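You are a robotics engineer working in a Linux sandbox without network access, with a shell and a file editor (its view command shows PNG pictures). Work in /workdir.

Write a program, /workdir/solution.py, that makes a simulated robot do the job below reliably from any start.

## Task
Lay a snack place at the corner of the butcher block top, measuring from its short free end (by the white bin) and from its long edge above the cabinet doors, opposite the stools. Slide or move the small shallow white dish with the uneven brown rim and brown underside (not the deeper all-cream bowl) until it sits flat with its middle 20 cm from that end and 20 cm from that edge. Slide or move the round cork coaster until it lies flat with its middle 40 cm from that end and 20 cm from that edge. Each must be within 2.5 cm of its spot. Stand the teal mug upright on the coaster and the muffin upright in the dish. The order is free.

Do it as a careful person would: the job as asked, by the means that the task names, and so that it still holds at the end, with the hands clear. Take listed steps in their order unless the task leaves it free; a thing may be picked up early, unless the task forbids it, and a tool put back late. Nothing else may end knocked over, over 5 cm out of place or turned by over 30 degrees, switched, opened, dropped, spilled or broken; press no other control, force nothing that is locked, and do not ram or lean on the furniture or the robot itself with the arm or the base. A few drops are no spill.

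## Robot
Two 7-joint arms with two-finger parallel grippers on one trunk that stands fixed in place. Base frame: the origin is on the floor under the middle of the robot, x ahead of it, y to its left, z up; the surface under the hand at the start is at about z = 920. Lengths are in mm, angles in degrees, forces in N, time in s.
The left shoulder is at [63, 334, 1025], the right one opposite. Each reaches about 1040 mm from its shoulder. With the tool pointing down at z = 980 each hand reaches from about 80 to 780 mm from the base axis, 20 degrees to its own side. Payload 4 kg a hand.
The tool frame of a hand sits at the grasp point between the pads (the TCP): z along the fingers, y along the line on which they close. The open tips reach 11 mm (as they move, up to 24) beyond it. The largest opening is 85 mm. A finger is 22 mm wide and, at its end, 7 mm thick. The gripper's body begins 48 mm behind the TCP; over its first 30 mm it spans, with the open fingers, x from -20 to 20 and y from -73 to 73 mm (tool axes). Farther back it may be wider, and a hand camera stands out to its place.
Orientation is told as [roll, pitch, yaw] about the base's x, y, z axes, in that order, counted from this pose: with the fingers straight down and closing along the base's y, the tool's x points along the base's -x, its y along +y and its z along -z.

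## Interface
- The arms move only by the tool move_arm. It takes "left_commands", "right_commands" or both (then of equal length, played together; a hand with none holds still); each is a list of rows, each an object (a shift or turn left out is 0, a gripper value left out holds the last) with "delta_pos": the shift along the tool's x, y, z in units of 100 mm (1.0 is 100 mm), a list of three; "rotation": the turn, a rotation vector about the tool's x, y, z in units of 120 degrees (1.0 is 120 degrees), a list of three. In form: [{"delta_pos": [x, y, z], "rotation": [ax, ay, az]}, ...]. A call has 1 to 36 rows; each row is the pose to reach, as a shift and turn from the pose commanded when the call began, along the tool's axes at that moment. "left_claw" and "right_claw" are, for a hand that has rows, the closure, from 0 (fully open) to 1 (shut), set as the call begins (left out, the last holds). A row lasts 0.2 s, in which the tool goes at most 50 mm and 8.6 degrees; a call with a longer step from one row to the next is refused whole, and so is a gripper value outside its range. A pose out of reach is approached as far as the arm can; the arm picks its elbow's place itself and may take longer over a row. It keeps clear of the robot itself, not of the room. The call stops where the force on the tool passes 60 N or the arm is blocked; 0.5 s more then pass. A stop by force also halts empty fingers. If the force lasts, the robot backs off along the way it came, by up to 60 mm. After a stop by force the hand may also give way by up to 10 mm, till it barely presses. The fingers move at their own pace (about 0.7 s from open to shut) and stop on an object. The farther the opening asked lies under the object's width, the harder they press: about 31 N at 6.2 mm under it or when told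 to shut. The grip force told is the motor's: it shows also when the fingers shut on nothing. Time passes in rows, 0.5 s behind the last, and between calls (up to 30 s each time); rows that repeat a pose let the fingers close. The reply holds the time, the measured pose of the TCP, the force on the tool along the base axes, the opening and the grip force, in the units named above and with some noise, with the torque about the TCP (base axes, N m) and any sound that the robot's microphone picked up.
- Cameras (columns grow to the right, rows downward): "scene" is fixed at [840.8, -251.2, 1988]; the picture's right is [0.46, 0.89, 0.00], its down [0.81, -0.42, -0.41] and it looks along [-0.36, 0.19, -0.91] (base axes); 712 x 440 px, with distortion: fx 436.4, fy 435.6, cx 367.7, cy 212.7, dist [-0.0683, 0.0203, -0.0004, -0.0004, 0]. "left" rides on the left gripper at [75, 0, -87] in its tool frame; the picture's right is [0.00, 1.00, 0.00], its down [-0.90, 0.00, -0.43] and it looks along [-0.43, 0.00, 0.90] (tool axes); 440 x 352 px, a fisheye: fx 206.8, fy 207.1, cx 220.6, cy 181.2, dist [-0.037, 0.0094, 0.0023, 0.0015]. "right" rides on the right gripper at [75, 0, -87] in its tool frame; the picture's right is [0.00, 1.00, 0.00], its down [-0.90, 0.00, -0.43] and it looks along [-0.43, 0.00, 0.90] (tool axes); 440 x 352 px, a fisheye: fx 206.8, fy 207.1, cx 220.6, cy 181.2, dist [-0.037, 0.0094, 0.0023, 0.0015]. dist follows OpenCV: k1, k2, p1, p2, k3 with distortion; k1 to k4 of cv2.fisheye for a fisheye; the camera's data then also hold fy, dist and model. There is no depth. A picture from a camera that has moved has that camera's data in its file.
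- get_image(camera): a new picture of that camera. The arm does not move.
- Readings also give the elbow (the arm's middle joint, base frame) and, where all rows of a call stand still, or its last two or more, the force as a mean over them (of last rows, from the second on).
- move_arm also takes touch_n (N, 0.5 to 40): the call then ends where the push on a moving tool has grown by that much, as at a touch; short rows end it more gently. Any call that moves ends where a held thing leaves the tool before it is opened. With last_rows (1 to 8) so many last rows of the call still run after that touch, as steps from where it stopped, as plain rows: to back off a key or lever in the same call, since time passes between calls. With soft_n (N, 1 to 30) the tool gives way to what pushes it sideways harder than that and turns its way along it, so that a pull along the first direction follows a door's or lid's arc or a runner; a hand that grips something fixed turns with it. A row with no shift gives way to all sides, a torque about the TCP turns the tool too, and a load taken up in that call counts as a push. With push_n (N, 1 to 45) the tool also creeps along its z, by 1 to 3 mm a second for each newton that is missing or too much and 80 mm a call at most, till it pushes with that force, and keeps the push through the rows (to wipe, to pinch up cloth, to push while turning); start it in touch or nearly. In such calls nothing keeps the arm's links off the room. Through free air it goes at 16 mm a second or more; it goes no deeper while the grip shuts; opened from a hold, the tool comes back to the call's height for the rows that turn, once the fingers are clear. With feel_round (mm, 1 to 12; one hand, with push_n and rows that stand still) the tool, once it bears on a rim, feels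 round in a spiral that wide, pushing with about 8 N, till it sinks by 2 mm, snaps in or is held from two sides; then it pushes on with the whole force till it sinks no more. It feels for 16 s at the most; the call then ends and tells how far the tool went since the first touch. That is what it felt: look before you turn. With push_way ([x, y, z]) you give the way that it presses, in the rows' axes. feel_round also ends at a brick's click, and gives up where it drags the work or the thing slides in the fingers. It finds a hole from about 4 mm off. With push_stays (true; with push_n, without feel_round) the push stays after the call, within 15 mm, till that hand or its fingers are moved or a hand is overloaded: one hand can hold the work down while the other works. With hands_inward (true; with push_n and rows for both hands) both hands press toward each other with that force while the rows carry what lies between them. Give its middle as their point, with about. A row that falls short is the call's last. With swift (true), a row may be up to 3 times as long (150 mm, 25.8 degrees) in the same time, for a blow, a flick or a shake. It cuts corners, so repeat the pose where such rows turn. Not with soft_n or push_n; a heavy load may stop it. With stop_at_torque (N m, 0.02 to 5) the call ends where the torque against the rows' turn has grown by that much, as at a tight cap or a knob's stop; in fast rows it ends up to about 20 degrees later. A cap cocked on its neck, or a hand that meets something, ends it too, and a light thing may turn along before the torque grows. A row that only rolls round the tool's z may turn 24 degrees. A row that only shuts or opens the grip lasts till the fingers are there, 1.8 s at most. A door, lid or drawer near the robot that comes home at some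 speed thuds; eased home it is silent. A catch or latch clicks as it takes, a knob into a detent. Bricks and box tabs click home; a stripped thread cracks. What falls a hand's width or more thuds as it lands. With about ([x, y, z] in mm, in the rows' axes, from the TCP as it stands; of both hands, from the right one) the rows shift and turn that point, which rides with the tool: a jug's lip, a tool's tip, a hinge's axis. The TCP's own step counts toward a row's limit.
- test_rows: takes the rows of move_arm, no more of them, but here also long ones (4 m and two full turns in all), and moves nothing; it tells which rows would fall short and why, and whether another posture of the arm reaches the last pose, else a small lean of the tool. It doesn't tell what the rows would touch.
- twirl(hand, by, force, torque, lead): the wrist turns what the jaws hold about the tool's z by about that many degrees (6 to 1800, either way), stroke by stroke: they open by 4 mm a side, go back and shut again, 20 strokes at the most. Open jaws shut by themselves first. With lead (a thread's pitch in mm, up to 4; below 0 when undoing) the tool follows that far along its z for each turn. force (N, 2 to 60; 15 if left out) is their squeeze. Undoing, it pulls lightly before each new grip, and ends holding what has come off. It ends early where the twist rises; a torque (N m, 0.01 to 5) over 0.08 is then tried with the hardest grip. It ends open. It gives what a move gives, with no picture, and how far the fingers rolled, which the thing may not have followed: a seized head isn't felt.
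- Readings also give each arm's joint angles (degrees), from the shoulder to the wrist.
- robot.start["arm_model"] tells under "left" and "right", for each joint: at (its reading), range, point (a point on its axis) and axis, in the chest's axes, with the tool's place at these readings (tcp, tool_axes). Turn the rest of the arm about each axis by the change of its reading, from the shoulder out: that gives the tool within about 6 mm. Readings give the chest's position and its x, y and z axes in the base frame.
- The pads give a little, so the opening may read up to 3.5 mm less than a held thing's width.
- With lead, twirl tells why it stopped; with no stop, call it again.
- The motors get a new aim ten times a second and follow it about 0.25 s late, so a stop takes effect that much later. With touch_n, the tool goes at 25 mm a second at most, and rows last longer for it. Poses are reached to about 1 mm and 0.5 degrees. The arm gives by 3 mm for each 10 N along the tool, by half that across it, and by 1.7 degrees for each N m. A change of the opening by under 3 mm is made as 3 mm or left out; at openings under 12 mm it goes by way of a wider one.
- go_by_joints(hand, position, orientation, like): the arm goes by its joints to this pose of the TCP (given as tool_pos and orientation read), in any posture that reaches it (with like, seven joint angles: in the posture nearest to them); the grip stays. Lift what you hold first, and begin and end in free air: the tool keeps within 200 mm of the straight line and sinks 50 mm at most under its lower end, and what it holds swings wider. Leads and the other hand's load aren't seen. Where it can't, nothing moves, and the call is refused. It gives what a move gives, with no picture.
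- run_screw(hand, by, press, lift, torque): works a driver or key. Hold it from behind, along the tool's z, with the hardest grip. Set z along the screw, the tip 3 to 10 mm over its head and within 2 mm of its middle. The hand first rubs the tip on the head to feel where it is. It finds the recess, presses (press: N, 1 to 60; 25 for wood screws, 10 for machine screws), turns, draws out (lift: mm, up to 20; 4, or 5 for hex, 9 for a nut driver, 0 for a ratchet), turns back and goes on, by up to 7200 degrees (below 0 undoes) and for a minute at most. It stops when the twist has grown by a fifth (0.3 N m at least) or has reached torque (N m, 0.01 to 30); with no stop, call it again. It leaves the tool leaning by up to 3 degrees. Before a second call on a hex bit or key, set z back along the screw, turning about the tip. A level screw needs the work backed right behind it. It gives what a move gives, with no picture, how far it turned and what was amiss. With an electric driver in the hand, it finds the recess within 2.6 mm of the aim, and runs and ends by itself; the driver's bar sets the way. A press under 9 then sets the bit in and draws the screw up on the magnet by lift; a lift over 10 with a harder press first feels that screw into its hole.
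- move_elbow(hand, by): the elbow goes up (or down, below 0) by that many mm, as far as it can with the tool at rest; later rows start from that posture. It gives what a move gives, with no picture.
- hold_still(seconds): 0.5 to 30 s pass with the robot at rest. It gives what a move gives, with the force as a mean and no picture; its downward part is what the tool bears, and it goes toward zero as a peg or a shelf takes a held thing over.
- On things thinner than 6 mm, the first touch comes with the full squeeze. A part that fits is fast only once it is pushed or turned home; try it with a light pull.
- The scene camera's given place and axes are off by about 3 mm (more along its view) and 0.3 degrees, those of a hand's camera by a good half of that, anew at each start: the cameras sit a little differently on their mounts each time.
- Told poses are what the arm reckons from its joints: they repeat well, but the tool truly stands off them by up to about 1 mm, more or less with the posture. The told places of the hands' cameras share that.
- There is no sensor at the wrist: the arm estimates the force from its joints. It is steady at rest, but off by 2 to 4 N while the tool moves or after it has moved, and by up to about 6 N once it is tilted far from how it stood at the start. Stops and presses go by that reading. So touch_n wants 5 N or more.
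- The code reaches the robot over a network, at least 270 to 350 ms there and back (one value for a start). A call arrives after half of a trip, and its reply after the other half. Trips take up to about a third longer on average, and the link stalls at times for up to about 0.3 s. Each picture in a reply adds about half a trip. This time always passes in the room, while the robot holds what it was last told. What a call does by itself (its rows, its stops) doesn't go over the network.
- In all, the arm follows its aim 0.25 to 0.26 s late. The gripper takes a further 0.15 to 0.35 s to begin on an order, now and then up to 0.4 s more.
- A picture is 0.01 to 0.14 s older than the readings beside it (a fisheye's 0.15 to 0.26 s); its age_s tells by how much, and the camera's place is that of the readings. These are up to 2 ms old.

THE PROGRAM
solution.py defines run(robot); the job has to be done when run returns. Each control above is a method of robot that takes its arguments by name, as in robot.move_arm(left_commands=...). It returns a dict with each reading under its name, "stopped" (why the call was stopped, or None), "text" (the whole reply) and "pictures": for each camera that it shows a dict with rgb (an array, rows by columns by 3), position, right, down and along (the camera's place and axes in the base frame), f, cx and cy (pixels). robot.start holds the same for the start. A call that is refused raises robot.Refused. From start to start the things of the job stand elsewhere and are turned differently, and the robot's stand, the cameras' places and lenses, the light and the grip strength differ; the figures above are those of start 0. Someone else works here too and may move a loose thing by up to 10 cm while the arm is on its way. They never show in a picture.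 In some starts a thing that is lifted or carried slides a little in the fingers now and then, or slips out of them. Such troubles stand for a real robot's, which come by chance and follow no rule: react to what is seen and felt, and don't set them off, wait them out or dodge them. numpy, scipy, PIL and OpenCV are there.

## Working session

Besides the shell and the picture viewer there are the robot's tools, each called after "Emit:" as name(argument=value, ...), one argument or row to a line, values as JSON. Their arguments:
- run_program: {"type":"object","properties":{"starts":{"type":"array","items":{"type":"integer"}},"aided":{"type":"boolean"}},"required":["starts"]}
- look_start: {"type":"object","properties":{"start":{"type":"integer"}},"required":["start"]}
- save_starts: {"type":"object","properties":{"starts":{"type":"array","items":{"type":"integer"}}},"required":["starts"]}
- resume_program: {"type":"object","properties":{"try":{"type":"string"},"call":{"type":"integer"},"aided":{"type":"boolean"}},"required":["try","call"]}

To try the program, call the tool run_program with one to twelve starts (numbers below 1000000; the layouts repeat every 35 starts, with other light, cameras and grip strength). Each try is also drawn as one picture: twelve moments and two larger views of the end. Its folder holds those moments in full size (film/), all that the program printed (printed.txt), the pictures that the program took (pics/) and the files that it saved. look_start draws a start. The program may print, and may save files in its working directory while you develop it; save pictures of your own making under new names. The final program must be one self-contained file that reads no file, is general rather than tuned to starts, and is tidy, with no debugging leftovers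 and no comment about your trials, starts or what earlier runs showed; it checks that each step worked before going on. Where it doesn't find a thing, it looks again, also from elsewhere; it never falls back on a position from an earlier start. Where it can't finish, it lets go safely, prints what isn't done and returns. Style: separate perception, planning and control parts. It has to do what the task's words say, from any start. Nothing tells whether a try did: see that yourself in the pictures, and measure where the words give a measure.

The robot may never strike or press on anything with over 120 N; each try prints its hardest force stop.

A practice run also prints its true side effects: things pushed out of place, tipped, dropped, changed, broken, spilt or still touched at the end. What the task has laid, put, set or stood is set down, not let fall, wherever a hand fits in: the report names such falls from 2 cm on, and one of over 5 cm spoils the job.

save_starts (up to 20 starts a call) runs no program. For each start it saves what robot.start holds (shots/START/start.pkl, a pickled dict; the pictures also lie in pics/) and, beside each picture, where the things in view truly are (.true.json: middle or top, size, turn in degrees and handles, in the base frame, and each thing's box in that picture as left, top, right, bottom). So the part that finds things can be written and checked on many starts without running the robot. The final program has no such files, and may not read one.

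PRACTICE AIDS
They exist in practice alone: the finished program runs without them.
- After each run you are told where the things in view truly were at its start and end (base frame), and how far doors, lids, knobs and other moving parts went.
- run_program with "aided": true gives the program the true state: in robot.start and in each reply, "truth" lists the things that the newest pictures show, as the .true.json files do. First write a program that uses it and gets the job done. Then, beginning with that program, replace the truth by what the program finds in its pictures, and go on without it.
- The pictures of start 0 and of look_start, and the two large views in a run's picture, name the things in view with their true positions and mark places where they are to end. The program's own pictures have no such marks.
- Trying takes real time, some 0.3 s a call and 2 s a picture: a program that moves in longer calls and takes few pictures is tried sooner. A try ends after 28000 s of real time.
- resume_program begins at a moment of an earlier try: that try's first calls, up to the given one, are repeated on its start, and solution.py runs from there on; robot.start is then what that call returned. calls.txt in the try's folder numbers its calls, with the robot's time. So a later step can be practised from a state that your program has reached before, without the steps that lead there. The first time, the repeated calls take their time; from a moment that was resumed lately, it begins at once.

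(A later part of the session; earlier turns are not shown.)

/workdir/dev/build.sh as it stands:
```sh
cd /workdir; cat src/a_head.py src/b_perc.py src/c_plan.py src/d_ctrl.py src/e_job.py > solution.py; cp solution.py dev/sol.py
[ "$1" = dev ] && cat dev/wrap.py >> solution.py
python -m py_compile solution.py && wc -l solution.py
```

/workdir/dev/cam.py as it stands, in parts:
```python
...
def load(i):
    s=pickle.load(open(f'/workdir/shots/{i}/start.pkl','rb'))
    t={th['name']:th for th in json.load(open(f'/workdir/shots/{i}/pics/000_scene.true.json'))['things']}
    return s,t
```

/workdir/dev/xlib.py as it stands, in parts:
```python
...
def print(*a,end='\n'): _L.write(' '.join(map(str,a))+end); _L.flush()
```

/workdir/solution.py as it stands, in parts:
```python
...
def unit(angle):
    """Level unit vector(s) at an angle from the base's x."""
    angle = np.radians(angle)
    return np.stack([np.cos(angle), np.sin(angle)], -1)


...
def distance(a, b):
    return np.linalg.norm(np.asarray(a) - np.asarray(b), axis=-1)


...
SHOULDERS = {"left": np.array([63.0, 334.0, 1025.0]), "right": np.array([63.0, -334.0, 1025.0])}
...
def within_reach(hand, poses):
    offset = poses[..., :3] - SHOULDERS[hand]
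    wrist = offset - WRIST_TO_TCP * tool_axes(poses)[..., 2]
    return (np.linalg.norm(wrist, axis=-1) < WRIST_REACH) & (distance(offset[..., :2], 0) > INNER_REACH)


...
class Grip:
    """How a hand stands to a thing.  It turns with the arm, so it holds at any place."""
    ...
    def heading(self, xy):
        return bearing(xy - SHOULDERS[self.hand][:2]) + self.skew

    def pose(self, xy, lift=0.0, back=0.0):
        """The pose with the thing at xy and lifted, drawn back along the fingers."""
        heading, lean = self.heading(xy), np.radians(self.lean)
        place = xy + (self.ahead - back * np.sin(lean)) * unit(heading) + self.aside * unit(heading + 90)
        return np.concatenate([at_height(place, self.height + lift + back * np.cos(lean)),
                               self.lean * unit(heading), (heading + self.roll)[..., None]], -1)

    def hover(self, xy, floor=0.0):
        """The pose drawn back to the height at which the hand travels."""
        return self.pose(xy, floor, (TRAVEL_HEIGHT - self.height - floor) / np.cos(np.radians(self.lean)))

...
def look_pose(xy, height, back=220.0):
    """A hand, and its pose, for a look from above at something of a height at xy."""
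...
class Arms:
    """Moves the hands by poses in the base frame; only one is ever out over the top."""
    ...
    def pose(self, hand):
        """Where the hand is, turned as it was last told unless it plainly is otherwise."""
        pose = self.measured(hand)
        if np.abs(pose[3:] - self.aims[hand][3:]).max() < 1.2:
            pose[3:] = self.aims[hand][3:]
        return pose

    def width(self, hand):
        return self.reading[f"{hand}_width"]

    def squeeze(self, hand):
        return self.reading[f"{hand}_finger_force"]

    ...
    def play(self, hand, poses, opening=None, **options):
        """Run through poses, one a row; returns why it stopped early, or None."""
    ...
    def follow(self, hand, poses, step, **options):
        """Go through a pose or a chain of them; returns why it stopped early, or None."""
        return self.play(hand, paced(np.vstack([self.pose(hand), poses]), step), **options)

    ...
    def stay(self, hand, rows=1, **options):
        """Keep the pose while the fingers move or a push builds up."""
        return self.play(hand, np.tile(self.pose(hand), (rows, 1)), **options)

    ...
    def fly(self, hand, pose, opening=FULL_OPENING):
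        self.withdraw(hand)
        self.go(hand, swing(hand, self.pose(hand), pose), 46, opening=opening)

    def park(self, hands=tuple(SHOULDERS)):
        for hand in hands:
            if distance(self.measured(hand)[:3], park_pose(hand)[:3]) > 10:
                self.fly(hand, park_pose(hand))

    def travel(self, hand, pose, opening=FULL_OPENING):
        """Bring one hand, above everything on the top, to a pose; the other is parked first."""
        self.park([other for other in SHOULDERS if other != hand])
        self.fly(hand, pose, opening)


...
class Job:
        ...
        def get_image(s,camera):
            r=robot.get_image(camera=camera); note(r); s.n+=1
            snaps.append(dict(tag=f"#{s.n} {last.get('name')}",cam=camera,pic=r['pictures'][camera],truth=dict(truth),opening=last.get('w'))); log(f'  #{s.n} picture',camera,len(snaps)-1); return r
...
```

```bash
cd /workdir && sed -n '73,96p;109,132p;145,168p;181,207p' runs/011_start1/log.txt | cut -c1-250
```

```text
GRIP muffin [ 818.8 -309.3] [479.5 258.5] Grip(hand='right', height=np.float64(40.69163633885919), lean=24, skew=0, roll=180.0, ahead=np.float64(3.2538931446064017), aside=0.0, opening=85.0)
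  #38 t=99.0 right rows=22 {'right_claw': 0.0} [769.1, -311.9, 1080.5] F [0.0, -0.7, -0.6] w 85.1 0.1 | muffin [ 814. -309.] z957.0 tilt0 yaw100.0 
  #39 picture right 15
cand muffin [(0.7, [3.0, 1.0])]
sight muffin [ 817.7 -308.9] err [3.7 0.1] floor 0.0 handle None
  #40 t=101.3 right rows=5 {} [797.1, -310.1, 1015.5] F [0.1, 0.1, 1.7] w 85.1 0.1 | muffin [ 814. -309.] z957.0 tilt0 yaw100.0 
  #41 picture right 16
cand muffin [(0.64, [3.0, 0.0])]
sight muffin [ 817.5 -308.7] err [3.5 0.3] floor 0.0 handle None
  #42 t=102.8 right rows=1 {} [799.6, -309.4, 1008.1] F [-0.4, -1.3, 0.7] w 85.1 0.1 | muffin [ 814. -309.] z957.0 tilt0 yaw100.0 
WIDTH 75.7 relyaw 98
  #43 t=105.9 right rows=8 {'touch_n': 8} [820.7, -308.3, 960.8] F [0.1, -1.2, 1.8] w 85.1 0.1 | muffin [ 814. -309.] z957.0 tilt0 yaw100.0 
  #44 picture right 17
cand muffin [(0.68, [3.0, -1.0])]
sight muffin [ 815.7 -308.9] err [1.7 0.1] floor 0.0 handle None
  #45 t=108.0 right rows=1 {'right_claw': 0.23} [820.2, -307.8, 963.9] F [-1.7, -0.3, 5.3] w 60.4 14.8 | muffin [ 815. -308.] z958.0 tilt0 yaw101.0 
  #46 picture right 18
  #47 t=109.8 right rows=3 {} [821.1, -309.2, 969.9] F [0.5, -0.7, -1.4] w 66.5 1.2 | muffin [ 816. -310.] z958.0 tilt2 yaw102.0 STOP stopped in row 3 (right hand): the held thing left the tool; the commanded 
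  #48 t=111.0 right rows=1 {} [821.3, -309.1, 970.4] F [-0.2, -0.8, -1.2] w 66.5 1.7 | muffin [ 816. -309.] z959.0 tilt2 yaw102.0 
  #49 t=112.8 right rows=4 {'touch_n': 8} [821.2, -309.1, 965.0] F [0.5, -1.1, 2.0] w 64.2 17.8 | muffin [ 816. -310.] z958.0 tilt0 yaw102.0 STOP stopped in row 4 (right hand): the force on the tool changed by as much as 
  #50 t=115.0 right rows=1 {'right_claw': 0.0} [821.3, -308.3, 965.6] F [0.7, -0.6, -0.9] w 85.1 0.1 | muffin [ 816. -310.] z957.0 tilt0 yaw102.0 
  #51 t=117.4 right rows=8 {} [769.7, -309.9, 1079.4] F [1.4, -0.8, -0.2] w 85.1 0.1 | muffin [ 816. -310.] z957.0 tilt0 yaw102.0 
PRINT Starting over: the right hand didn't get where it was sent: stopped in row 3 (right hand): the held thing left the tool; the commanded pose is now the measured one.
  #52 t=122.8 right rows=22 {'right_claw': 0.0} [198.1, -600.2, 1217.5] F [1.3, -0.6, -0.8] w 85.1 0.1 | muffin [ 816. -310.] z957.0 tilt0 yaw102.0 
GRIP muffin [ 820.7 -310.6] [479.5 258.5] Grip(hand='right', height=np.float64(41.07179676972449), lean=30, skew=40, roll=180.0, ahead=np.float64(4.000000000000001), aside=0.0, opening=85.0)
  #57 t=134.1 right rows=12 {'right_claw': 0.0} [773.1, -353.5, 1080.1] F [0.4, -1.5, 1.2] w 85.1 0.0 | muffin [ 816. -310.] z957.0 tilt0 yaw102.0 
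  #58 picture right 22
cand muffin [(0.73, [4.0, -1.0])]
sight muffin [ 820.5 -310.4] err [ 4.5 -0.4] floor 0.0 handle None
  #59 t=136.8 right rows=6 {} [800.6, -327.3, 1013.3] F [-1.6, -1.9, 2.8] w 85.1 0.0 | muffin [ 816. -310.] z957.0 tilt0 yaw102.0 
  #60 picture right 23
cand muffin [(0.67, [3.0, 2.0])]
sight muffin [ 819.9 -309. ] err [3.9 1. ] floor 0.0 handle None
  #61 t=138.3 right rows=1 {} [803.7, -323.7, 1006.4] F [-0.4, -1.4, 2.2] w 85.1 0.1 | muffin [ 816. -310.] z957.0 tilt0 yaw102.0 
WIDTH 75.7 relyaw 60
  #62 t=141.4 right rows=8 {'touch_n': 8} [824.0, -306.8, 960.8] F [-0.4, -0.5, 1.9] w 85.1 0.2 | muffin [ 816. -310.] z957.0 tilt0 yaw102.0 
  #63 picture right 24
cand muffin [(0.63, [3.0, 1.0])]
sight muffin [ 818.8 -308.8] err [2.8 1.2] floor 0.0 handle None
  #64 t=143.4 right rows=1 {'right_claw': 0.23} [823.5, -306.6, 963.1] F [-1.7, -1.4, 3.1] w 65.4 6.6 | muffin [ 817. -309.] z958.0 tilt0 yaw102.0 
  #65 picture right 25
  #66 t=144.9 right rows=3 {} [823.1, -306.1, 962.5] F [0.1, -2.0, -0.4] w 65.7 1.9 | muffin [ 817. -308.] z960.0 tilt6 yaw103.0 STOP stopped in row 1 (right hand): the held thing left the tool; the commanded 
  #67 t=145.9 right rows=1 {} [823.2, -306.2, 970.3] F [0.7, -1.0, -0.8] w 65.7 1.6 | muffin [ 818. -308.] z967.0 tilt12 yaw103.0 
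  #68 t=147.5 right rows=4 {'touch_n': 8} [823.1, -305.6, 963.2] F [1.1, -0.6, 4.4] w 66.1 2.9 | muffin [ 818. -307.] z961.0 tilt12 yaw103.0 
  #69 t=148.9 right rows=1 {'right_claw': 0.0} [822.6, -306.2, 961.1] F [-0.2, -0.5, 2.1] w 85.1 0.0 | muffin [ 825. -301.] z957.0 tilt0 yaw103.0 
  #70 t=151.3 right rows=8 {} [771.1, -352.4, 1080.2] F [0.7, -0.6, 0.3] w 85.1 0.0 | muffin [ 825. -301.] z957.0 tilt0 yaw103.0 
PRINT Starting over: the right hand didn't get where it was sent: stopped in row 1 (right hand): the held thing left the tool; the commanded pose is now the measured one.
  #71 t=157.6 right rows=27 {'right_claw': 0.0} [196.9, -598.9, 1215.3] F [0.8, -0.5, -0.8] w 85.1 0.2 | muffin [ 825. -301.] z957.0 tilt0 yaw103.0 
GRIP muffin [ 829.5 -301.8] [479.5 258.5] Grip(hand='right', height=np.float64(40.69163633885919), lean=24, skew=-20, roll=180.0, ahead=np.float64(3.2538931446064017), aside=0.0, opening=85.0)
  #76 t=168.2 right rows=6 {'right_claw': 0.0} [783.5, -287.3, 1080.1] F [-0.2, -1.1, 1.8] w 85.1 0.0 | muffin [ 825. -301.] z957.0 tilt0 yaw103.0 
  #77 picture right 29
cand muffin [(0.77, [1.0, -1.0])]
sight muffin [ 827.6 -302. ] err [ 2.6 -1. ] floor 0.0 handle None
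  #78 t=170.6 right rows=5 {} [807.4, -296.3, 1016.6] F [0.4, -0.6, 0.4] w 85.1 0.1 | muffin [ 825. -301.] z957.0 tilt0 yaw103.0 
  #79 picture right 30
cand muffin [(0.61, [4.0, -1.0])]
sight muffin [ 830.2 -301. ] err [5.2 0. ] floor 0.0 handle None
  #80 t=172.1 right rows=1 {} [813.4, -294.7, 1008.6] F [-0.5, -0.4, 0.6] w 85.1 0.0 | muffin [ 825. -301.] z957.0 tilt0 yaw103.0 
WIDTH 72.6 relyaw 121
  #81 t=175.2 right rows=8 {'touch_n': 8} [834.0, -301.6, 960.1] F [0.2, -0.3, -0.3] w 85.1 0.0 | muffin [ 825. -301.] z957.0 tilt0 yaw103.0 
  #82 picture right 31
cand muffin [(0.67, [2.0, -2.0])]
sight muffin [ 827.3 -299.6] err [2.3 1.4] floor 0.0 handle None
  #83 t=177.4 right rows=1 {'right_claw': 0.27} [833.1, -301.6, 962.5] F [-0.4, -1.7, 3.9] w 58.5 16.1 | muffin [ 826. -301.] z957.0 tilt0 yaw104.0 
  #84 picture right 32
  #85 t=179.2 right rows=3 {} [833.5, -302.2, 969.9] F [0.3, -0.6, -2.7] w 66.9 11.6 | muffin [ 827. -302.] z958.0 tilt0 yaw104.0 STOP stopped in row 3 (right hand): the held thing left the tool; the commanded 
  #86 t=180.4 right rows=1 {} [833.3, -301.9, 971.1] F [0.1, -0.2, 0.5] w 60.8 3.7 | muffin [ 828. -302.] z957.0 tilt0 yaw104.0 
  #87 t=182.0 right rows=4 {'touch_n': 8} [833.7, -302.0, 964.3] F [0.8, -0.7, 4.6] w 60.8 4.8 | muffin [ 828. -302.] z957.0 tilt0 yaw104.0 
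  #88 t=183.6 right rows=1 {'right_claw': 0.0} [833.8, -302.1, 960.5] F [-0.5, -0.9, 0.0] w 85.1 0.1 | muffin [ 828. -302.] z957.0 tilt0 yaw104.0 
  #89 t=186.1 right rows=8 {} [781.6, -286.0, 1080.3] F [0.4, -0.8, 0.7] w 85.1 0.1 | muffin [ 828. -302.] z957.0 tilt0 yaw104.0 
PRINT Starting over: the right hand didn't get where it was sent: stopped in row 3 (right hand): the held thing left the tool; the commanded pose is now the measured one.
  #90 t=191.5 right rows=23 {'right_claw': 0.0} [198.1, -599.5, 1215.8] F [0.7, -1.4, -1.7] w 85.1 0.1 | muffin [ 828. -302.] z957.0 tilt0 yaw104.0 
GRIP muffin [ 831.7 -302.4] [479.5 258.5] Grip(hand='right', height=np.float64(40.69163633885919), lean=24, skew=20, roll=180.0, ahead=np.float64(3.2538931446064017), aside=0.0, opening=85.0)
  #95 t=201.9 right rows=6 {'right_claw': 0.0} [785.2, -322.0, 1080.3] F [-0.9, -0.5, 1.0] w 85.1 0.0 | muffin [ 828. -302.] z957.0 tilt0 yaw104.0 
  #96 picture right 36
cand muffin [(0.72, [2.0, -0.0])]
sight muffin [ 830.8 -301.8] err [2.8 0.2] floor 0.0 handle None
  #97 t=204.3 right rows=5 {} [811.7, -309.7, 1016.0] F [1.0, -1.7, 0.7] w 85.1 0.1 | muffin [ 828. -302.] z957.0 tilt0 yaw104.0 
  #98 picture right 37
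cand muffin [(0.62, [1.0, 1.0])]
sight muffin [ 829.9 -301.6] err [1.9 0.4] floor 0.0 handle None
  #99 t=205.9 right rows=1 {} [813.0, -308.5, 1008.7] F [1.3, -1.4, 1.4] w 85.1 0.0 | muffin [ 828. -302.] z957.0 tilt0 yaw104.0 
WIDTH 73.2 relyaw 82
  #100 t=209.1 right rows=8 {'touch_n': 8} [833.5, -300.3, 960.4] F [-0.1, -1.3, 0.9] w 85.1 0.1 | muffin [ 828. -302.] z957.0 tilt0 yaw104.0 
  #101 picture right 38
cand muffin [(0.58, [1.0, 1.0])]
sight muffin [ 829.6 -301.6] err [1.6 0.4] floor 0.0 handle None
  #102 t=211.4 right rows=1 {'right_claw': 0.26} [833.3, -300.3, 962.7] F [-0.4, -2.0, 3.1] w 61.2 3.5 | muffin [ 828. -301.] z957.0 tilt0 yaw104.0 
  #103 picture right 39
  #104 t=213.2 right rows=3 {} [833.1, -300.1, 970.8] F [0.4, -1.6, 0.0] w 60.8 3.0 | muffin [ 828. -301.] z966.0 tilt0 yaw104.0 
  #105 picture right 40
SHIFT 0.1
  #106 t=218.6 right rows=28 {} [636.2, 38.8, 971.8] F [-0.8, -1.8, -0.2] w 60.8 3.0 | muffin [632.  35.] z967.0 tilt0 yaw134.0 
  #107 t=219.6 right rows=1 {} [636.5, 38.8, 971.3] F [-0.8, -2.1, -0.1] w 61.2 3.2 | muffin [633.  35.] z966.0 tilt0 yaw134.0 
  #108 t=221.2 right rows=4 {'touch_n': 8} [636.5, 38.6, 962.3] F [0.9, -1.0, 5.6] w 61.2 4.1 | muffin [632.  35.] z957.0 tilt0 yaw135.0 
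  #109 t=222.8 right rows=1 {'right_claw': 0.0} [636.5, 38.5, 960.1] F [0.2, -1.1, 3.4] w 84.7 0.1 | muffin [632.  35.] z957.0 tilt0 yaw135.0 
  #110 t=225.2 right rows=8 {} [603.1, -4.3, 1080.2] F [-0.5, -2.0, -0.2] w 84.7 0.1 | muffin [632.  35.] z957.0 tilt0 yaw135.0 
PRINT Starting over: the right hand didn't get where it was sent: it fell short.
  #111 t=231.9 right rows=29 {'right_claw': 0.0} [199.0, -601.7, 1218.7] F [0.7, 0.0, -0.2] w 84.7 0.0 | muffin [632.  35.] z957.0 tilt0 yaw135.0 
```

```bash
cd /workdir && sed -n '304,352p' runs/011_start1/log.txt | cut -c1-250; sed -n '1,5p;165,185p' runs/011_start1/calls.txt | cut -c1-400; cat runs/011_start1/printed.txt | tail -30 | cut -c1-400
```

```text
GRIP coaster [ 662.5 -249.5] [472.5  59.5] Grip(hand='right', height=30, lean=0, skew=0, roll=180.0, ahead=0.0, aside=0.0, opening=34)
  #161 t=318.1 right rows=20 {'right_claw': 0.6} [661.5, -248.4, 1078.4] F [-0.7, -1.3, -1.1] w 34.6 0.1 | coaster [ 660. -250.] z923.0 tilt0 yaw90.0 
  #162 picture right 62
cand coaster [(0.74, [2.0, 0.0])]
sight coaster [ 662.5 -249.5] err [2.5 0.5] floor 0.0 handle None
  #163 t=320.9 right rows=7 {} [661.8, -249.9, 985.5] F [0.5, -0.9, -0.3] w 34.6 0.0 | coaster [ 660. -250.] z923.0 tilt0 yaw90.0 
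  #164 picture right 63
cand coaster [(0.81, [2.0, 0.0])]
sight coaster [ 662.5 -249.5] err [2.5 0.5] floor 0.0 handle None
  #165 t=322.4 right rows=1 {} [662.8, -248.6, 977.5] F [0.8, -0.9, 0.4] w 34.6 0.1 | coaster [ 660. -250.] z923.0 tilt0 yaw90.0 
  #166 t=323.9 right rows=3 {} [662.3, -249.7, 961.8] F [0.4, -0.9, 0.6] w 34.6 0.0 | coaster [ 660. -250.] z923.0 tilt0 yaw90.0 
  #167 t=326.6 right rows=8 {'touch_n': 6} [662.8, -249.3, 949.9] F [0.4, -1.6, 0.7] w 34.6 0.5 | coaster [ 660. -250.] z923.0 tilt0 yaw90.0 STOP stopped in row 8 (right hand): the force on the tool changed by as much as 
  #168 t=328.6 right rows=6 {'push_n': 10} [662.7, -249.0, 949.8] F [-1.1, -2.3, 10.4] w 34.6 1.0 | coaster [ 660. -250.] z923.0 tilt0 yaw90.0 
  #169 t=333.0 right rows=29 {'push_n': 10} [543.8, -55.9, 949.7] F [0.9, -5.8, 9.6] w 35.0 2.2 | coaster [543. -60.] z923.0 tilt0 yaw112.0 
  #170 t=334.0 right rows=1 {'right_claw': 0.6} [541.9, -53.0, 949.8] F [-1.3, -1.3, 9.8] w 34.6 1.7 | coaster [541. -57.] z923.0 tilt0 yaw112.0 
  #171 t=338.8 right rows=8 {} [541.6, -55.7, 968.5] F [-0.4, 0.1, -0.7] w 33.8 0.0 | coaster [541. -57.] z923.0 tilt0 yaw112.0 
PRINT Starting over: the right hand didn't get where it was sent: it fell short.
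  #172 t=340.1 right rows=7 {} [543.0, -58.0, 987.3] F [-0.9, -0.1, -1.4] w 33.8 0.0 | coaster [541. -57.] z923.0 tilt0 yaw112.0 
PRINT Starting over: the right hand didn't get where it was sent: it fell short.
  #173 t=341.3 right rows=6 {} [544.7, -59.4, 998.3] F [-0.3, -0.5, -0.4] w 33.8 0.0 | coaster [541. -57.] z923.0 tilt0 yaw112.0 
PRINT Starting over: the right hand didn't get where it was sent: it fell short.
  #174 t=342.3 right rows=5 {} [545.4, -60.2, 1006.2] F [-0.2, 0.0, -0.6] w 33.8 0.0 | coaster [541. -57.] z923.0 tilt0 yaw112.0 
PRINT Starting over: the right hand didn't get where it was sent: it fell short.
  #175 t=343.6 right rows=5 {} [546.8, -61.5, 1016.9] F [-0.7, -1.6, -1.3] w 33.8 0.0 | coaster [541. -57.] z923.0 tilt0 yaw112.0 
PRINT Starting over: the right hand didn't get where it was sent: it fell short.
  #176 t=344.6 right rows=4 {} [547.3, -62.8, 1023.9] F [0.4, 0.2, -3.0] w 33.8 0.1 | coaster [541. -57.] z923.0 tilt0 yaw112.0 
PRINT Starting over: the right hand didn't get where it was sent: it fell short.
  #177 t=345.8 right rows=4 {} [548.7, -65.0, 1034.3] F [-0.5, -0.2, -0.7] w 33.8 0.0 | coaster [541. -57.] z923.0 tilt0 yaw112.0 
PRINT Starting over: the right hand didn't get where it was sent: it fell short.
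  #178 t=347.1 right rows=3 {} [550.0, -66.9, 1047.7] F [-0.8, -1.1, -1.5] w 33.8 0.1 | coaster [541. -57.] z923.0 tilt0 yaw112.0 
PRINT Starting over: the right hand didn't get where it was sent: it fell short.
  #179 t=348.1 right rows=2 {} [550.8, -68.4, 1056.8] F [0.5, -0.3, -1.7] w 33.8 0.1 | coaster [541. -57.] z923.0 tilt0 yaw112.0 
PRINT Starting over: the right hand didn't get where it was sent: it fell short.
  #180 t=349.3 right rows=2 {} [551.0, -70.6, 1068.3] F [0.2, -0.6, -1.7] w 33.8 0.1 | coaster [541. -57.] z923.0 tilt0 yaw112.0 
PRINT Starting over: the right hand didn't get where it was sent: it fell short.
  #181 t=350.5 right rows=1 {} [549.5, -72.0, 1079.5] F [0.9, -0.9, -1.6] w 33.8 0.0 | coaster [541. -57.] z923.0 tilt0 yaw112.0 
  #182 t=356.0 right rows=23 {'right_claw': 0.0} [194.1, -598.2, 1210.2] F [1.2, -1.9, -1.0] w 85.1 0.1 | coaster [541. -57.] z923.0 tilt0 yaw112.0 
PRINT Starting over: the right hand didn't get where it was sent: it fell short.
  #183 t=357.0 right rows=1 {'right_claw': 0.0} [199.3, -601.9, 1219.8] F [-0.3, -1.0, -1.5] w 85.1 0.0 | coaster [541. -57.] z923.0 tilt0 yaw112.0 
  #184 picture scene 64
cand dish [(0.92, [-4.0, -10.0]), (0.38, [218.0, -854.0]), (0.12, [-194.0, -686.0])]
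cand muffin [(0.84, [-6.0, -0.0]), (0.3, [142.0, -678.0]), (0.3, [214.0, -740.0])]
cand coaster [(0.95, [-6.0, -8.0]), (0.45, [146.0, -662.0]), (0.41, [420.0, 334.0])]
  #185 t=363.3 right rows=22 {'right_claw': 0.0} [493.4, -93.1, 1150.0] F [-0.1, -1.9, 1.0] w 85.1 0.0 | coaster [541. -57.] z923.0 tilt0 yaw112.0 
PRINT Starting over: the right hand didn't get where it was sent: it fell short.
  #186 t=368.5 right rows=22 {'right_claw': 0.0} [193.7, -598.8, 1210.9] F [1.3, -0.8, -1.0] w 85.1 0.0 | coaster [541. -57.] z923.0 tilt0 yaw112.0 
PRINT Starting over: the right hand didn't get where it was sent: it fell short.
  #187 t=369.6 right rows=1 {'right_claw': 0.0} [199.7, -602.0, 1219.7] F [-2.1, -0.7, -1.9] w 85.1 0.1 | coaster [541. -57.] z923.0 tilt0 yaw112.0 
PRINT Not done: the coaster on its spot; the mug upright on the coaster.
1 5.3 s move_arm
2 10.7 s move_arm
3 16.2 s move_arm
4 21.6 s move_arm
5 21.9 s get_image
165 322.4 s move_arm
166 323.9 s move_arm
167 326.6 s move_arm
168 328.6 s move_arm
169 333.0 s move_arm
170 334.0 s move_arm
171 338.8 s move_arm
172 340.1 s move_arm
173 341.3 s move_arm
174 342.3 s move_arm
175 343.6 s move_arm
176 344.6 s move_arm
177 345.8 s move_arm
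178 347.1 s move_arm
179 348.1 s move_arm
180 349.3 s move_arm
181 350.5 s move_arm
182 356.0 s move_arm
183 357.0 s move_arm
184 357.4 s get_image
185 363.3 s move_arm
Starting over: the right hand didn't get where it was sent: stopped in row 3 (right hand): the held thing left
Starting over: the right hand didn't get where it was sent: stopped in row 1 (right hand): the held thing left
Starting over: the right hand didn't get where it was sent: stopped in row 3 (right hand): the held thing left
Starting over: the right hand didn't get where it was sent: it fell short.
Starting over: the muffin shifted in the fingers.
Starting over: the right hand didn't get where it was sent: it fell short.
Starting over: the right hand didn't get where it was sent: it fell short.
Starting over: the right hand didn't get where it was sent: it fell short.
Starting over: the right hand didn't get where it was sent: it fell short.
Starting over: the right hand didn't get where it was sent: it fell short.
Starting over: the right hand didn't get where it was sent: it fell short.
Starting over: the right hand didn't get where it was sent: it fell short.
Starting over: the right hand didn't get where it was sent: it fell short.
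Starting over: the right hand didn't get where it was sent: it fell short.
Starting over: the right hand didn't get where it was sent: it fell short.
Starting over: the right hand didn't get where it was sent: it fell short.
Starting over: the right hand didn't get where it was sent: it fell short.
Starting over: the right hand didn't get where it was sent: it fell short.
Not done: the coaster on its spot; the mug upright on the coaster.
```

```bash
cd /workdir && bash dev/build.sh && cp solution.py dev/keep_clean_v1.py && cat >> solution.py <<'EOF'

def run(robot):
    print(robot.start["text"])
    a=Arms(robot)
    p=a.pose('right'); p[2]+=100
    print(a.follow('right',p,25))
    print(a.reading['text'])
EOF
```

```text
1108 solution.py
```

Emit:
resume_program(
  try="011_start1",
  call=169,
)

```text
start 1: the program ran to its end; ended at 334 s after 1 calls; force stops 0; side effects: none; picture: runs/012_start1/film.png
truly, at the start (base frame, mm): game dish middle [496.0, 84.0, 941.0], turned 5.0 degrees; butcher block top top [780.0, -270.0, 920.0], turned 90.0 degrees; coaster middle [660.0, -250.0, 923.0], turned 90.0 degrees; mug middle [305.0, -419.0, 968.0], turned 85.0 degrees; muffin middle [814.0, -309.0, 957.0], turned 100.0 degrees; sponge middle [610.0, -340.0, 934.0]
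truly, at the end (base frame, mm): game dish middle [475.0, 260.0, 941.0], turned 23.0 degrees; butcher block top top [780.0, -270.0, 920.0], turned 90.0 degrees; coaster middle [541.0, -57.0, 923.0], turned 112.0 degrees; mug middle [305.0, -419.0, 968.0], turned 85.0 degrees; muffin middle [478.0, 258.0, 964.0], turned 151.0 degrees; sponge middle [610.0, -340.0, 934.0]; spoon middle [721.0, -440.0, 923.0], turned 98.0 degrees
time_s: 333.0
left_tool_pos: [199.3, 601.1, 1220.8]
left_orientation: [-0.1, 0.4, -116.9]
left_wrist_force: [0.5, 0.1, -2.0]
left_wrist_torque: [0.02, 0.08, 0.13]
left_width: 85.1
left_finger_force: 0.0
left_joint angles: [-35.6, -0.8, 26.9, 75.0, 0.5, 105.3, -0.4]
left_elbow: [54.0, 333.1, 1446.0]
right_tool_pos: [543.8, -55.8, 949.8]
right_orientation: [0.1, 0.1, -149.8]
right_wrist_force: [0.9, -5.8, 9.6]
right_wrist_torque: [0.15, -0.23, 0.07]
right_width: 35.0
right_finger_force: 1.6
right_joint angles: [176.1, -57.5, 102.3, 72.2, 55.7, 89.6, -34.3]
right_elbow: [412.0, -341.0, 1255.9]
right hand out of reach, approached as far as the arm can: row 18 (row 18: joint 1 at its end (1 is at the shoulder); short by 10.0 mm and 1.0 degrees)
right joints allow a turn about the tool's z of: [130.0, -210.0]
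chest position: [-0.1, -0.1, 1024.7]
chest axes: [[1.0, 0.0, 0.0001], [0.0, 1.0, 0.0001], [-0.0001, -0.0001, 1.0]]
None
time_s: 334.2
left_tool_pos: [199.4, 601.2, 1220.7]
left_orientation: [-0.1, 0.3, -116.9]
left_wrist_force: [0.2, 0.4, -3.2]
left_wrist_torque: [-0.02, -0.01, 0.18]
left_width: 85.1
left_finger_force: 0.1
left_joint angles: [-35.7, -0.8, 26.9, 75.0, 0.5, 105.3, -0.4]
left_elbow: [54.0, 333.1, 1446.0]
right_tool_pos: [541.1, -55.0, 956.1]
right_orientation: [-0.5, 0.2, -149.6]
right_wrist_force: [0.2, 0.0, -0.3]
right_wrist_torque: [0.02, 0.11, -0.09]
right_width: 33.8
right_finger_force: 0.1
right_joint angles: [175.2, -61.3, 94.0, 72.2, 61.2, 94.6, -37.3]
right_elbow: [426.0, -348.0, 1232.0]
right hand out of reach, approached as far as the arm can: row 2 (row 2: joint 1 at its end (1 is at the shoulder); short by 16.0 mm and 0.0 degrees)
right joints allow a turn about the tool's z of: [130.0, -210.0]
chest position: [-0.0, 0.0, 1024.7]
chest axes: [[1.0, 0.0, 0.0], [0.0, 1.0, 0.0], [0.0, 0.0, 1.0]]
```

```bash
cd /workdir && python - <<'EOF'
import pickle,numpy as np
s=pickle.load(open('shots/0/start.pkl','rb'))
print([k for k in s])
m=s['arm_model']
for h in ('left','right'):
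    print(h)
    for k,v in m[h].items():
        if isinstance(v,list) and v and isinstance(v[0],dict):
            for j in v: print('  ',j)
        else: print('  ',k,v)
EOF
sed -n '1,20p' runs/011_start1/log.txt | cut -c1-200
```

```text
['stopped', 'text', 'time_s', 'left_tool_pos', 'left_orientation', 'left_wrist_force', 'left_wrist_torque', 'left_width', 'left_finger_force', 'left_joint angles', 'left_elbow', 'right_tool_pos', 'right_orientation', 'right_wrist_force', 'right_wrist_torque', 'right_width', 'right_finger_force', 'right_joint angles', 'right_elbow', 'chest position', 'chest axes', 'pictures', 'arm_model']
left
   at [35.81, 5.81, 1.52, 79.8, -0.15, 94.31, 145.86]
   range [[-175.0, 175.0], [-126.0, 126.0], [-175.0, 175.0], [2.0, 145.0], [-175.0, 175.0], [-117.0, 117.0], [-175.0, 175.0]]
   point [[60.0, 330.0, -128.4], [63.1, 334.4, 0.0], [84.2, 327.1, 209.3], [97.8, 309.3, 418.6], [265.9, 186.9, 434.5], [353.1, 127.3, 442.6], [353.2, 127.0, 275.2]]
   axis [[0.0, 0.0, -1.0], [0.5851, 0.811, 0.0], [0.0821, -0.0593, 0.9949], [0.5634, 0.8262, 0.0027], [0.8236, -0.562, 0.0765], [0.5636, 0.826, 0.0], [0.0012, -0.0008, -1.0]]
   slides [False, False, False, False, False, False, False]
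   tcp [353.3, 126.9, 133.1]
   tool_axes [[-1.0, 0.0029, -0.0012], [0.0029, 1.0, -0.0008], [0.0012, -0.0008, -1.0]]
right
   at [32.19, 3.99, -0.14, 76.5, 0.0, 99.53, 147.68]
   range [[-175.0, 175.0], [-126.0, 126.0], [-175.0, 175.0], [2.0, 145.0], [-175.0, 175.0], [-117.0, 117.0], [-175.0, 175.0]]
   point [[60.0, -330.0, -128.4], [62.9, -334.5, 0.0], [78.6, -332.2, 209.9], [87.6, -319.0, 419.7], [257.9, -203.7, 454.2], [346.1, -147.7, 471.7], [345.9, -147.5, 304.2]]
   axis [[0.0, 0.0, 1.0], [-0.5327, 0.8463, 0.0], [-0.0588, -0.037, -0.9976], [-0.5347, 0.845, 0.0002], [-0.8334, -0.5273, -0.1653], [-0.5347, 0.845, 0.0002], [0.0004, -0.0001, 1.0]]
   slides [False, False, False, False, False, False, False]
   tcp [345.9, -147.5, 162.2]
   tool_axes [[-1.0, -0.0001, 0.0004], [-0.0001, 1.0, 0.0001], [-0.0004, 0.0001, -1.0]]
  #1 t=5.3 left rows=23 {'left_claw': 0.0} [415.2, 399.0, 1194.8] F [1.4, -0.1, -0.2] w 85.1 0.0  
  #2 t=10.7 left rows=23 {'left_claw': 0.0} [199.1, 600.6, 1219.6] F [3.7, 1.0, -0.2] w 85.1 0.0  
  #3 t=16.2 right rows=23 {'right_claw': 0.0} [332.3, -426.1, 1229.0] F [1.3, -0.4, -0.6] w 85.1 0.1  
  #4 t=21.6 right rows=23 {'right_claw': 0.0} [198.7, -600.9, 1220.1] F [0.1, -0.6, -0.4] w 85.1 0.0  
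  #5 picture scene 0
top (Top(corner=array([265.5, 446.5]), turn=0.0), np.float64(451.0020174334446))
  #6 t=26.8 left rows=17 {'left_claw': 0.0} [333.0, 303.6, 1172.2] F [2.3, 2.9, 0.5] w 85.1 0.0  
  #7 picture left 1
top (Top(corner=array([272.5, 459.5]), turn=0.0), np.float64(284.97238493214047))
cand dish [(0.97, [-6.0, -8.0]), (0.37, [212.0, -674.0]), (0.14, [-216.0, -510.0])]
  #8 t=31.2 left rows=8 {'left_claw': 0.0} [445.7, 102.7, 1174.2] F [2.2, 1.5, 1.2] w 85.1 0.0  
  #9 picture left 2
cand dish [(0.96, [4.0, -2.0]), (0.15, [-150.0, -34.0])]
sight dish [500.5  81.5] err [ 4.5 -2.5] floor 0.0 handle None
  #10 picture left 3
cand dish [(0.89, [4.0, -2.0])]
sight dish [499.5  81.5] err [ 3.5 -2.5] floor 0.0 handle None
cand muffin [(0.81, [-4.0, -8.0]), (0.34, [-194.0, -114.0]), (0.33, [-122.0, -174.0])]
  #11 t=38.0 left rows=22 {'left_claw': 0.0} [198.5, 601.5, 1220.9] F [2.3, 0.8, 0.1] w 85.1 0.1  
  #12 t=42.9 right rows=20 {'right_claw': 0.0} [714.0, -318.5, 1165.2] F [0.6, -1.3, -0.1] w 85.1 0.0  
```

```bash
cd /workdir && ls runs dev && python - <<'EOF'
import json,glob
d=json.load(open(glob.glob('shots/0/pics/*scene*.true.json')[0]))
for t in (d['things'] if isinstance(d,dict) else d):
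    if t['name'] in('muffin','game dish'): print(t)
import pickle,cv2,numpy as np
s=pickle.load(open('runs/011_start1/snaps.pkl','rb'))
ims=[cv2.resize(np.asarray(s[i]['pic']['rgb'])[...,::-1],None,fx=1.4,fy=1.4,interpolation=cv2.INTER_CUBIC) for i in (17,18,31,32,38,39)]
cv2.imwrite('dev/s.png',np.vstack([np.hstack(ims[0::2]),np.hstack(ims[1::2])]))
EOF
```

```text
dev:
build.sh
cam.py
col.py
e1.py
e2.py
e3.py
e4.py
e5.py
e6.py
keep_clean_v1.py
m0.png
m1.png
m1.py
m2.png
m3.png
m4.png
m5.png
m6.png
o0.png
o1.png
o1.py
p1.py
rec.py
s.png
sheet.py
sol.py
summ.py
t1.py
t10.py
t2.py
t3.py
t4.py
t5.py
t6.py
t7.py
t8.py
t9.py
wrap.py
xlib.py

runs:
003_start0
004_start0
005_start0
005_start1
005_start2
005_start3
005_start4
005_start5
005_start6
005_start7
005_start8
005_start9
006_start0
006_start1
006_start2
006_start4
006_start5
006_start7
006_start8
006_start9
009_start11
009_start14
009_start16
009_start18
009_start21
009_start23
009_start28
009_start32
010_start0
010_start1
010_start11
010_start2
010_start3
010_start5
011_start0
011_start1
011_start5
011_start8
012_start1
{'name': 'game dish', 'centre': [678.0, 55.0, 941.0], 'size': [140.0, 136.0, 42.0], 'yaw': -5.0, 'tilt': 0, 'foot_top_z': [920.0, 962.0], 'box': [419, 251, 477, 308]}
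{'name': 'muffin', 'centre': [774.0, -134.0, 957.0], 'size': [75.0, 75.0, 75.0], 'yaw': 104.0, 'tilt': 0, 'foot_top_z': [920.0, 995.0], 'box': [382, 337, 417, 372]}
```

View /workdir/dev/s.png

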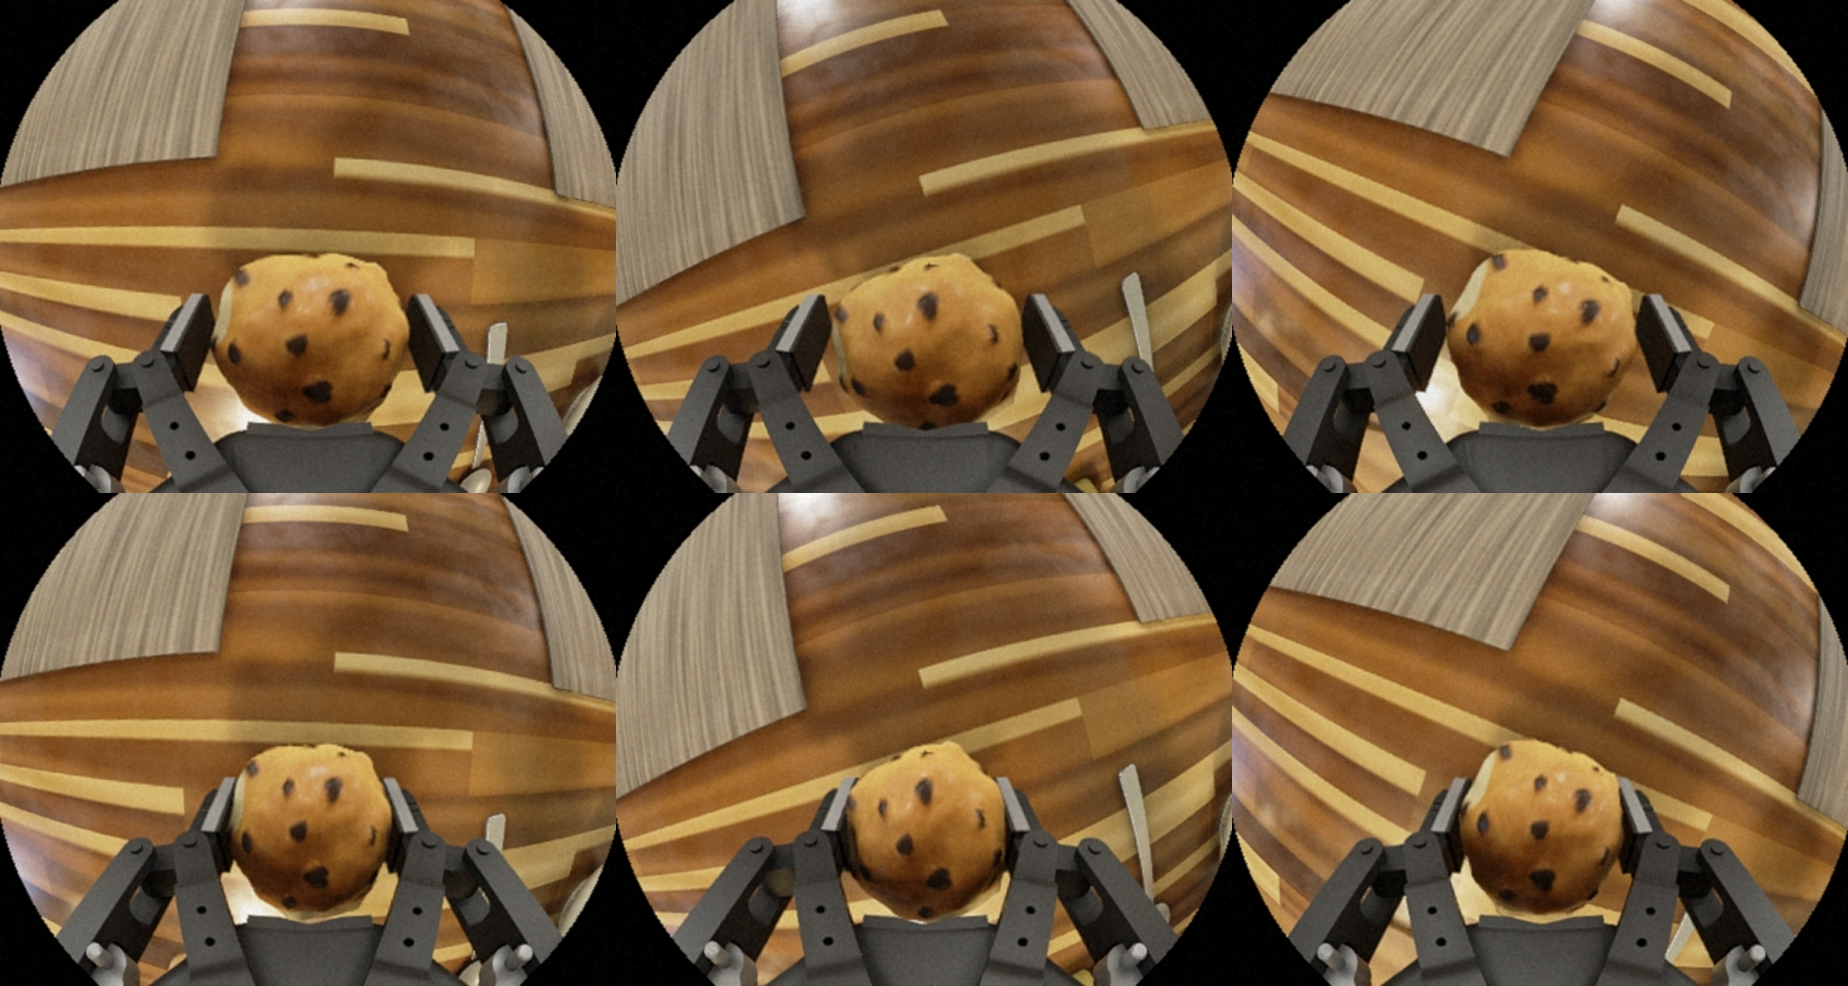

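```bash
cd /workdir && cat dev/cam.py | head -40; python - <<'EOF'
import json,glob,numpy as np
for i in range(35):
    d=json.load(open(glob.glob(f'shots/{i}/pics/*scene*.true.json')[0]))
    T={t['name']:np.array(t['centre'][:2]) for t in (d['things'] if isinstance(d,dict) else d)}
    if 'muffin' not in T: print(i,'-'); continue
    m=T['muffin']; r=[np.linalg.norm(m-[63,s]) for s in (334,-334)]
    near=sorted((round(np.linalg.norm(m-v)),k) for k,v in T.items() if k not in('muffin','butcher block top'))[:2]
    print(i,m,np.round(r),near)
EOF
```

```text
import numpy as np, cv2, pickle, json
class Cam:
    def __init__(s,p):
        s.rgb=np.asarray(p['rgb']); s.pos=np.array(p['position'],float)
        s.R=np.array([p['right'],p['down'],p['along']],float)
        s.fx=p['f']; s.fy=p.get('fy',p['f']); s.cx=p['cx']; s.cy=p['cy']
        s.k=np.array(p.get('dist',np.zeros(5)),float); s.fish=p.get('model')=='fisheye'
    def proj(s,P):
        q=(np.asarray(P,float)-s.pos)@s.R.T
        x,y,z=q[...,0],q[...,1],q[...,2]
        if s.fish:
            r=np.hypot(x,y)+1e-9; t=np.arctan2(r,z); t2=t*t
            d=t*(1+t2*(s.k[0]+t2*(s.k[1]+t2*(s.k[2]+t2*s.k[3]))))
            a,b=x/r*d,y/r*d
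        else:
            x=x/z;y=y/z;r2=x*x+y*y;k1,k2,p1,p2,k3=s.k
            g=1+r2*(k1+r2*(k2+r2*k3))
            a=x*g+2*p1*x*y+p2*(r2+2*x*x); b=y*g+p1*(r2+2*y*y)+2*p2*x*y
        return np.stack([s.cx+s.fx*a,s.cy+s.fy*b],-1)
    def ortho(s,x0,x1,y0,y1,z,res=2.0):
        xs=np.arange(x0,x1,res); ys=np.arange(y0,y1,res)
        X,Y=np.meshgrid(xs,ys,indexing='ij')
        uv=s.proj(np.stack([X,Y,np.full_like(X,z)],-1)).astype(np.float32)
        return cv2.remap(s.rgb,uv[...,0],uv[...,1],cv2.INTER_CUBIC)
def load(i):
    s=pickle.load(open(f'/workdir/shots/{i}/start.pkl','rb'))
    t={th['name']:th for th in json.load(open(f'/workdir/shots/{i}/pics/000_scene.true.json'))['things']}
    return s,tTraceback (most recent call last):
  File "<stdin>", line 4, in <module>
KeyError: 'centre'
```

```bash
cd /workdir && python - <<'EOF'
import json,glob,numpy as np
for i in range(35):
    d=json.load(open(glob.glob(f'shots/{i}/pics/*scene*.true.json')[0]))
    T={t['name']:np.array(t['centre'][:2]) for t in d['things'] if 'centre' in t}
    if 'muffin' not in T: print(i,'-'); continue
    m=T['muffin']; r=[np.linalg.norm(m-[63,s]) for s in (334,-334)]
    near=sorted((round(np.linalg.norm(m-v)),k) for k,v in T.items() if k not in('muffin','butcher block top'))[:2]
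    print(i,m,np.round(r),near)
EOF
```

```text
0 [ 774. -134.] [851. 739.] [(132, 'coaster'), (212, 'game dish')]
1 [ 814. -309.] [989. 751.] [(165, 'coaster'), (206, 'sponge')]
2 [806.   4.] [813. 816.] [(212, 'coaster'), (313, 'sponge')]
3 [875.  34.] [866. 891.] [(293, 'game dish'), (373, 'coaster')]
4 [631. -26.] [672. 646.] [(144, 'game dish'), (188, 'coaster')]
5 [ 782. -313.] [967. 719.] [(123, 'coaster'), (188, 'sponge')]
6 [883. -64.] [911. 863.] [(193, 'coaster'), (284, 'sponge')]
7 [816. -93.] [866. 791.] [(183, 'game dish'), (189, 'coaster')]
8 [734.  54.] [727. 775.] [(268, 'coaster'), (346, 'game dish')]
9 [ 783. -260.] [933. 724.] [(173, 'coaster'), (212, 'spoon')]
10 [ 776. -276.] [938. 715.] [(192, 'spoon'), (229, 'coaster')]
11 [798. -40.] [825. 792.] [(148, 'game dish'), (294, 'coaster')]
12 [688.  94.] [669. 758.] [(193, 'game dish'), (345, 'coaster')]
13 [651. -45.] [700. 655.] [(140, 'game dish'), (155, 'coaster')]
14 [677.   0.] [699. 699.] [(151, 'coaster'), (249, 'sponge')]
15 [779. -21.] [799. 781.] [(269, 'game dish'), (285, 'coaster')]
16 [844.  63.] [827. 876.] [(321, 'coaster'), (404, 'game dish')]
17 [ 824. -312.] [998. 761.] [(168, 'coaster'), (249, 'sponge')]
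18 [ 812. -205.] [923. 760.] [(179, 'coaster'), (215, 'game dish')]
19 [847. -18.] [859. 845.] [(230, 'game dish'), (298, 'coaster')]
20 [ 705. -186.] [826. 659.] [(146, 'coaster'), (221, 'sponge')]
21 [ 673. -197.] [809. 625.] [(125, 'coaster'), (217, 'sponge')]
22 [906.  17.] [901. 913.] [(292, 'coaster'), (352, 'game dish')]
23 [ 885. -276.] [1024.  824.] [(237, 'coaster'), (275, 'sponge')]
24 [557. -67.] [636. 562.] [(210, 'coaster'), (278, 'sponge')]
25 [726.  15.] [736. 749.] [(166, 'coaster'), (263, 'sponge')]
26 [715.  19.] [724. 741.] [(223, 'game dish'), (269, 'coaster')]
27 [ 617. -125.] [719. 592.] [(156, 'coaster'), (173, 'game dish')]
28 [ 519. -224.] [721. 469.] [(133, 'coaster'), (216, 'sponge')]
29 [ 699. -168.] [810. 657.] [(143, 'coaster'), (225, 'sponge')]
30 [754. 148.] [716. 842.] [(237, 'game dish'), (360, 'coaster')]
31 [679. -49.] [725. 679.] [(152, 'coaster'), (182, 'game dish')]
32 [ 815. -318.] [995. 752.] [(169, 'coaster'), (206, 'sponge')]
33 [791. -57.] [826. 779.] [(303, 'coaster'), (352, 'mug')]
34 [687. -73.] [745. 676.] [(193, 'game dish'), (229, 'coaster')]
```

```bash
cd /workdir && cat > dev/e7.py <<'EOF'

import json
def run(robot):
    a=Arms(robot); out=open('trials.jsonl','w')
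    rng=np.random.default_rng(int(abs(robot.start['left_tool_pos'][0]*1000+robot.start['right_tool_pos'][1]*77))+SEED)
    T={}
    def tr(r=None):
        t=(r or a.reading).get('truth')
        for th in ((t['things'] if isinstance(t,dict) else t) if t else []): T[th['name']]=th
        return T['muffin']
    m=tr(); xy=np.array(m['centre'][:2])
    hand=min(SHOULDERS,key=lambda h:distance(xy,SHOULDERS[h][:2]))
    a.travel(hand,look_pose(xy,48)[1]); tr(robot.get_image(camera=hand))
    first=True
    def st():
        m=tr(); return dict(w=a.width(hand),f=a.squeeze(hand),F=a.reading[hand+'_wrist_force'],p=a.reading[hand+'_tool_pos'],c=m['centre'],tilt=m['tilt'],yaw=m['yaw'],stop=(a.reading['stopped'] or '')[:70])
    for k in range(N):
        m=tr(); xy=np.array(m['centre'][:2])
        if m['tilt']>30: print('toppled at',k); break
        for _ in range(500):
            v=sample(rng)
            ah,dn=v['depth']*unit(90-v['lean'])
            g=Grip(hand,48-dn,v['lean'],v['skew'],ahead=ah+v['ex'],aside=v['ey'])
            if within_reach(hand,np.array([g.pose(xy),g.pose(xy,15),g.pose(xy,0,60)])).all(): break
        else: print('unreachable'); break
        v['heading']=float(g.heading(xy)); v['m0']=m['centre']; v['yaw0']=m['yaw']
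        if first: a.fly(hand,g.hover(xy)); first=False
        a.follow(hand,g.pose(xy,0,60),30)
        m=tr(); xy=np.array(m['centre'][:2]); v['m0']=m['centre']
        a.follow(hand,g.pose(xy),14)
        v['in']=st()
        a.play(hand,np.tile(g.pose(xy,v.get('back',0)),(1,1)),opening=v['open']); v['shut']=st()
        a.play(hand,np.tile(a.pose(hand),(2,1))); v['shut2']=st()
        a.follow(hand,g.pose(xy,15),5); v['lift']=st()
        if a.reading['stopped']: a.follow(hand,g.pose(xy,15),5)
        way=unit(v['heading']+180)
        a.follow(hand,np.array([g.pose(xy+way*40,15),g.pose(xy,15)]),14); v['moved']=st()
        a.follow(hand,g.pose(xy,1),5); v['down']=st()
        a.stay(hand,opening=85); v['free']=st()
        a.follow(hand,g.pose(xy,0,60),25); v['end']=st()
        out.write(json.dumps(v,default=float)+'\n'); out.flush()
    print('joints',a.reading[hand+'_joint angles'])
    a.park(); print('parked',a.reading[hand+'_joint angles'],a.reading['time_s'])
    s=1 if hand=='right' else -1
    r=robot.go_by_joints(hand=hand,position=a.reading[hand+'_tool_pos'],orientation=a.reading[hand+'_orientation'],like=[-63,0,0,80,0,100,0])
    print(r[hand+'_joint angles'],r['time_s'],r[hand+'_tool_pos'],r['stopped'])
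EOF
cat > dev/e7a.py <<'EOF'
SEED=0; N=22
def sample(rng):
    return dict(depth=float(rng.uniform(-8,8)),open=float(rng.uniform(60,66)),lean=float(rng.uniform(0,40)),skew=float(rng.uniform(-70,70)),ex=float(rng.uniform(-3,3)),ey=float(rng.uniform(-2,2)))
EOF
bash dev/build.sh && cat dev/e7a.py dev/e7.py >> solution.py
```

```text
1108 solution.py
```

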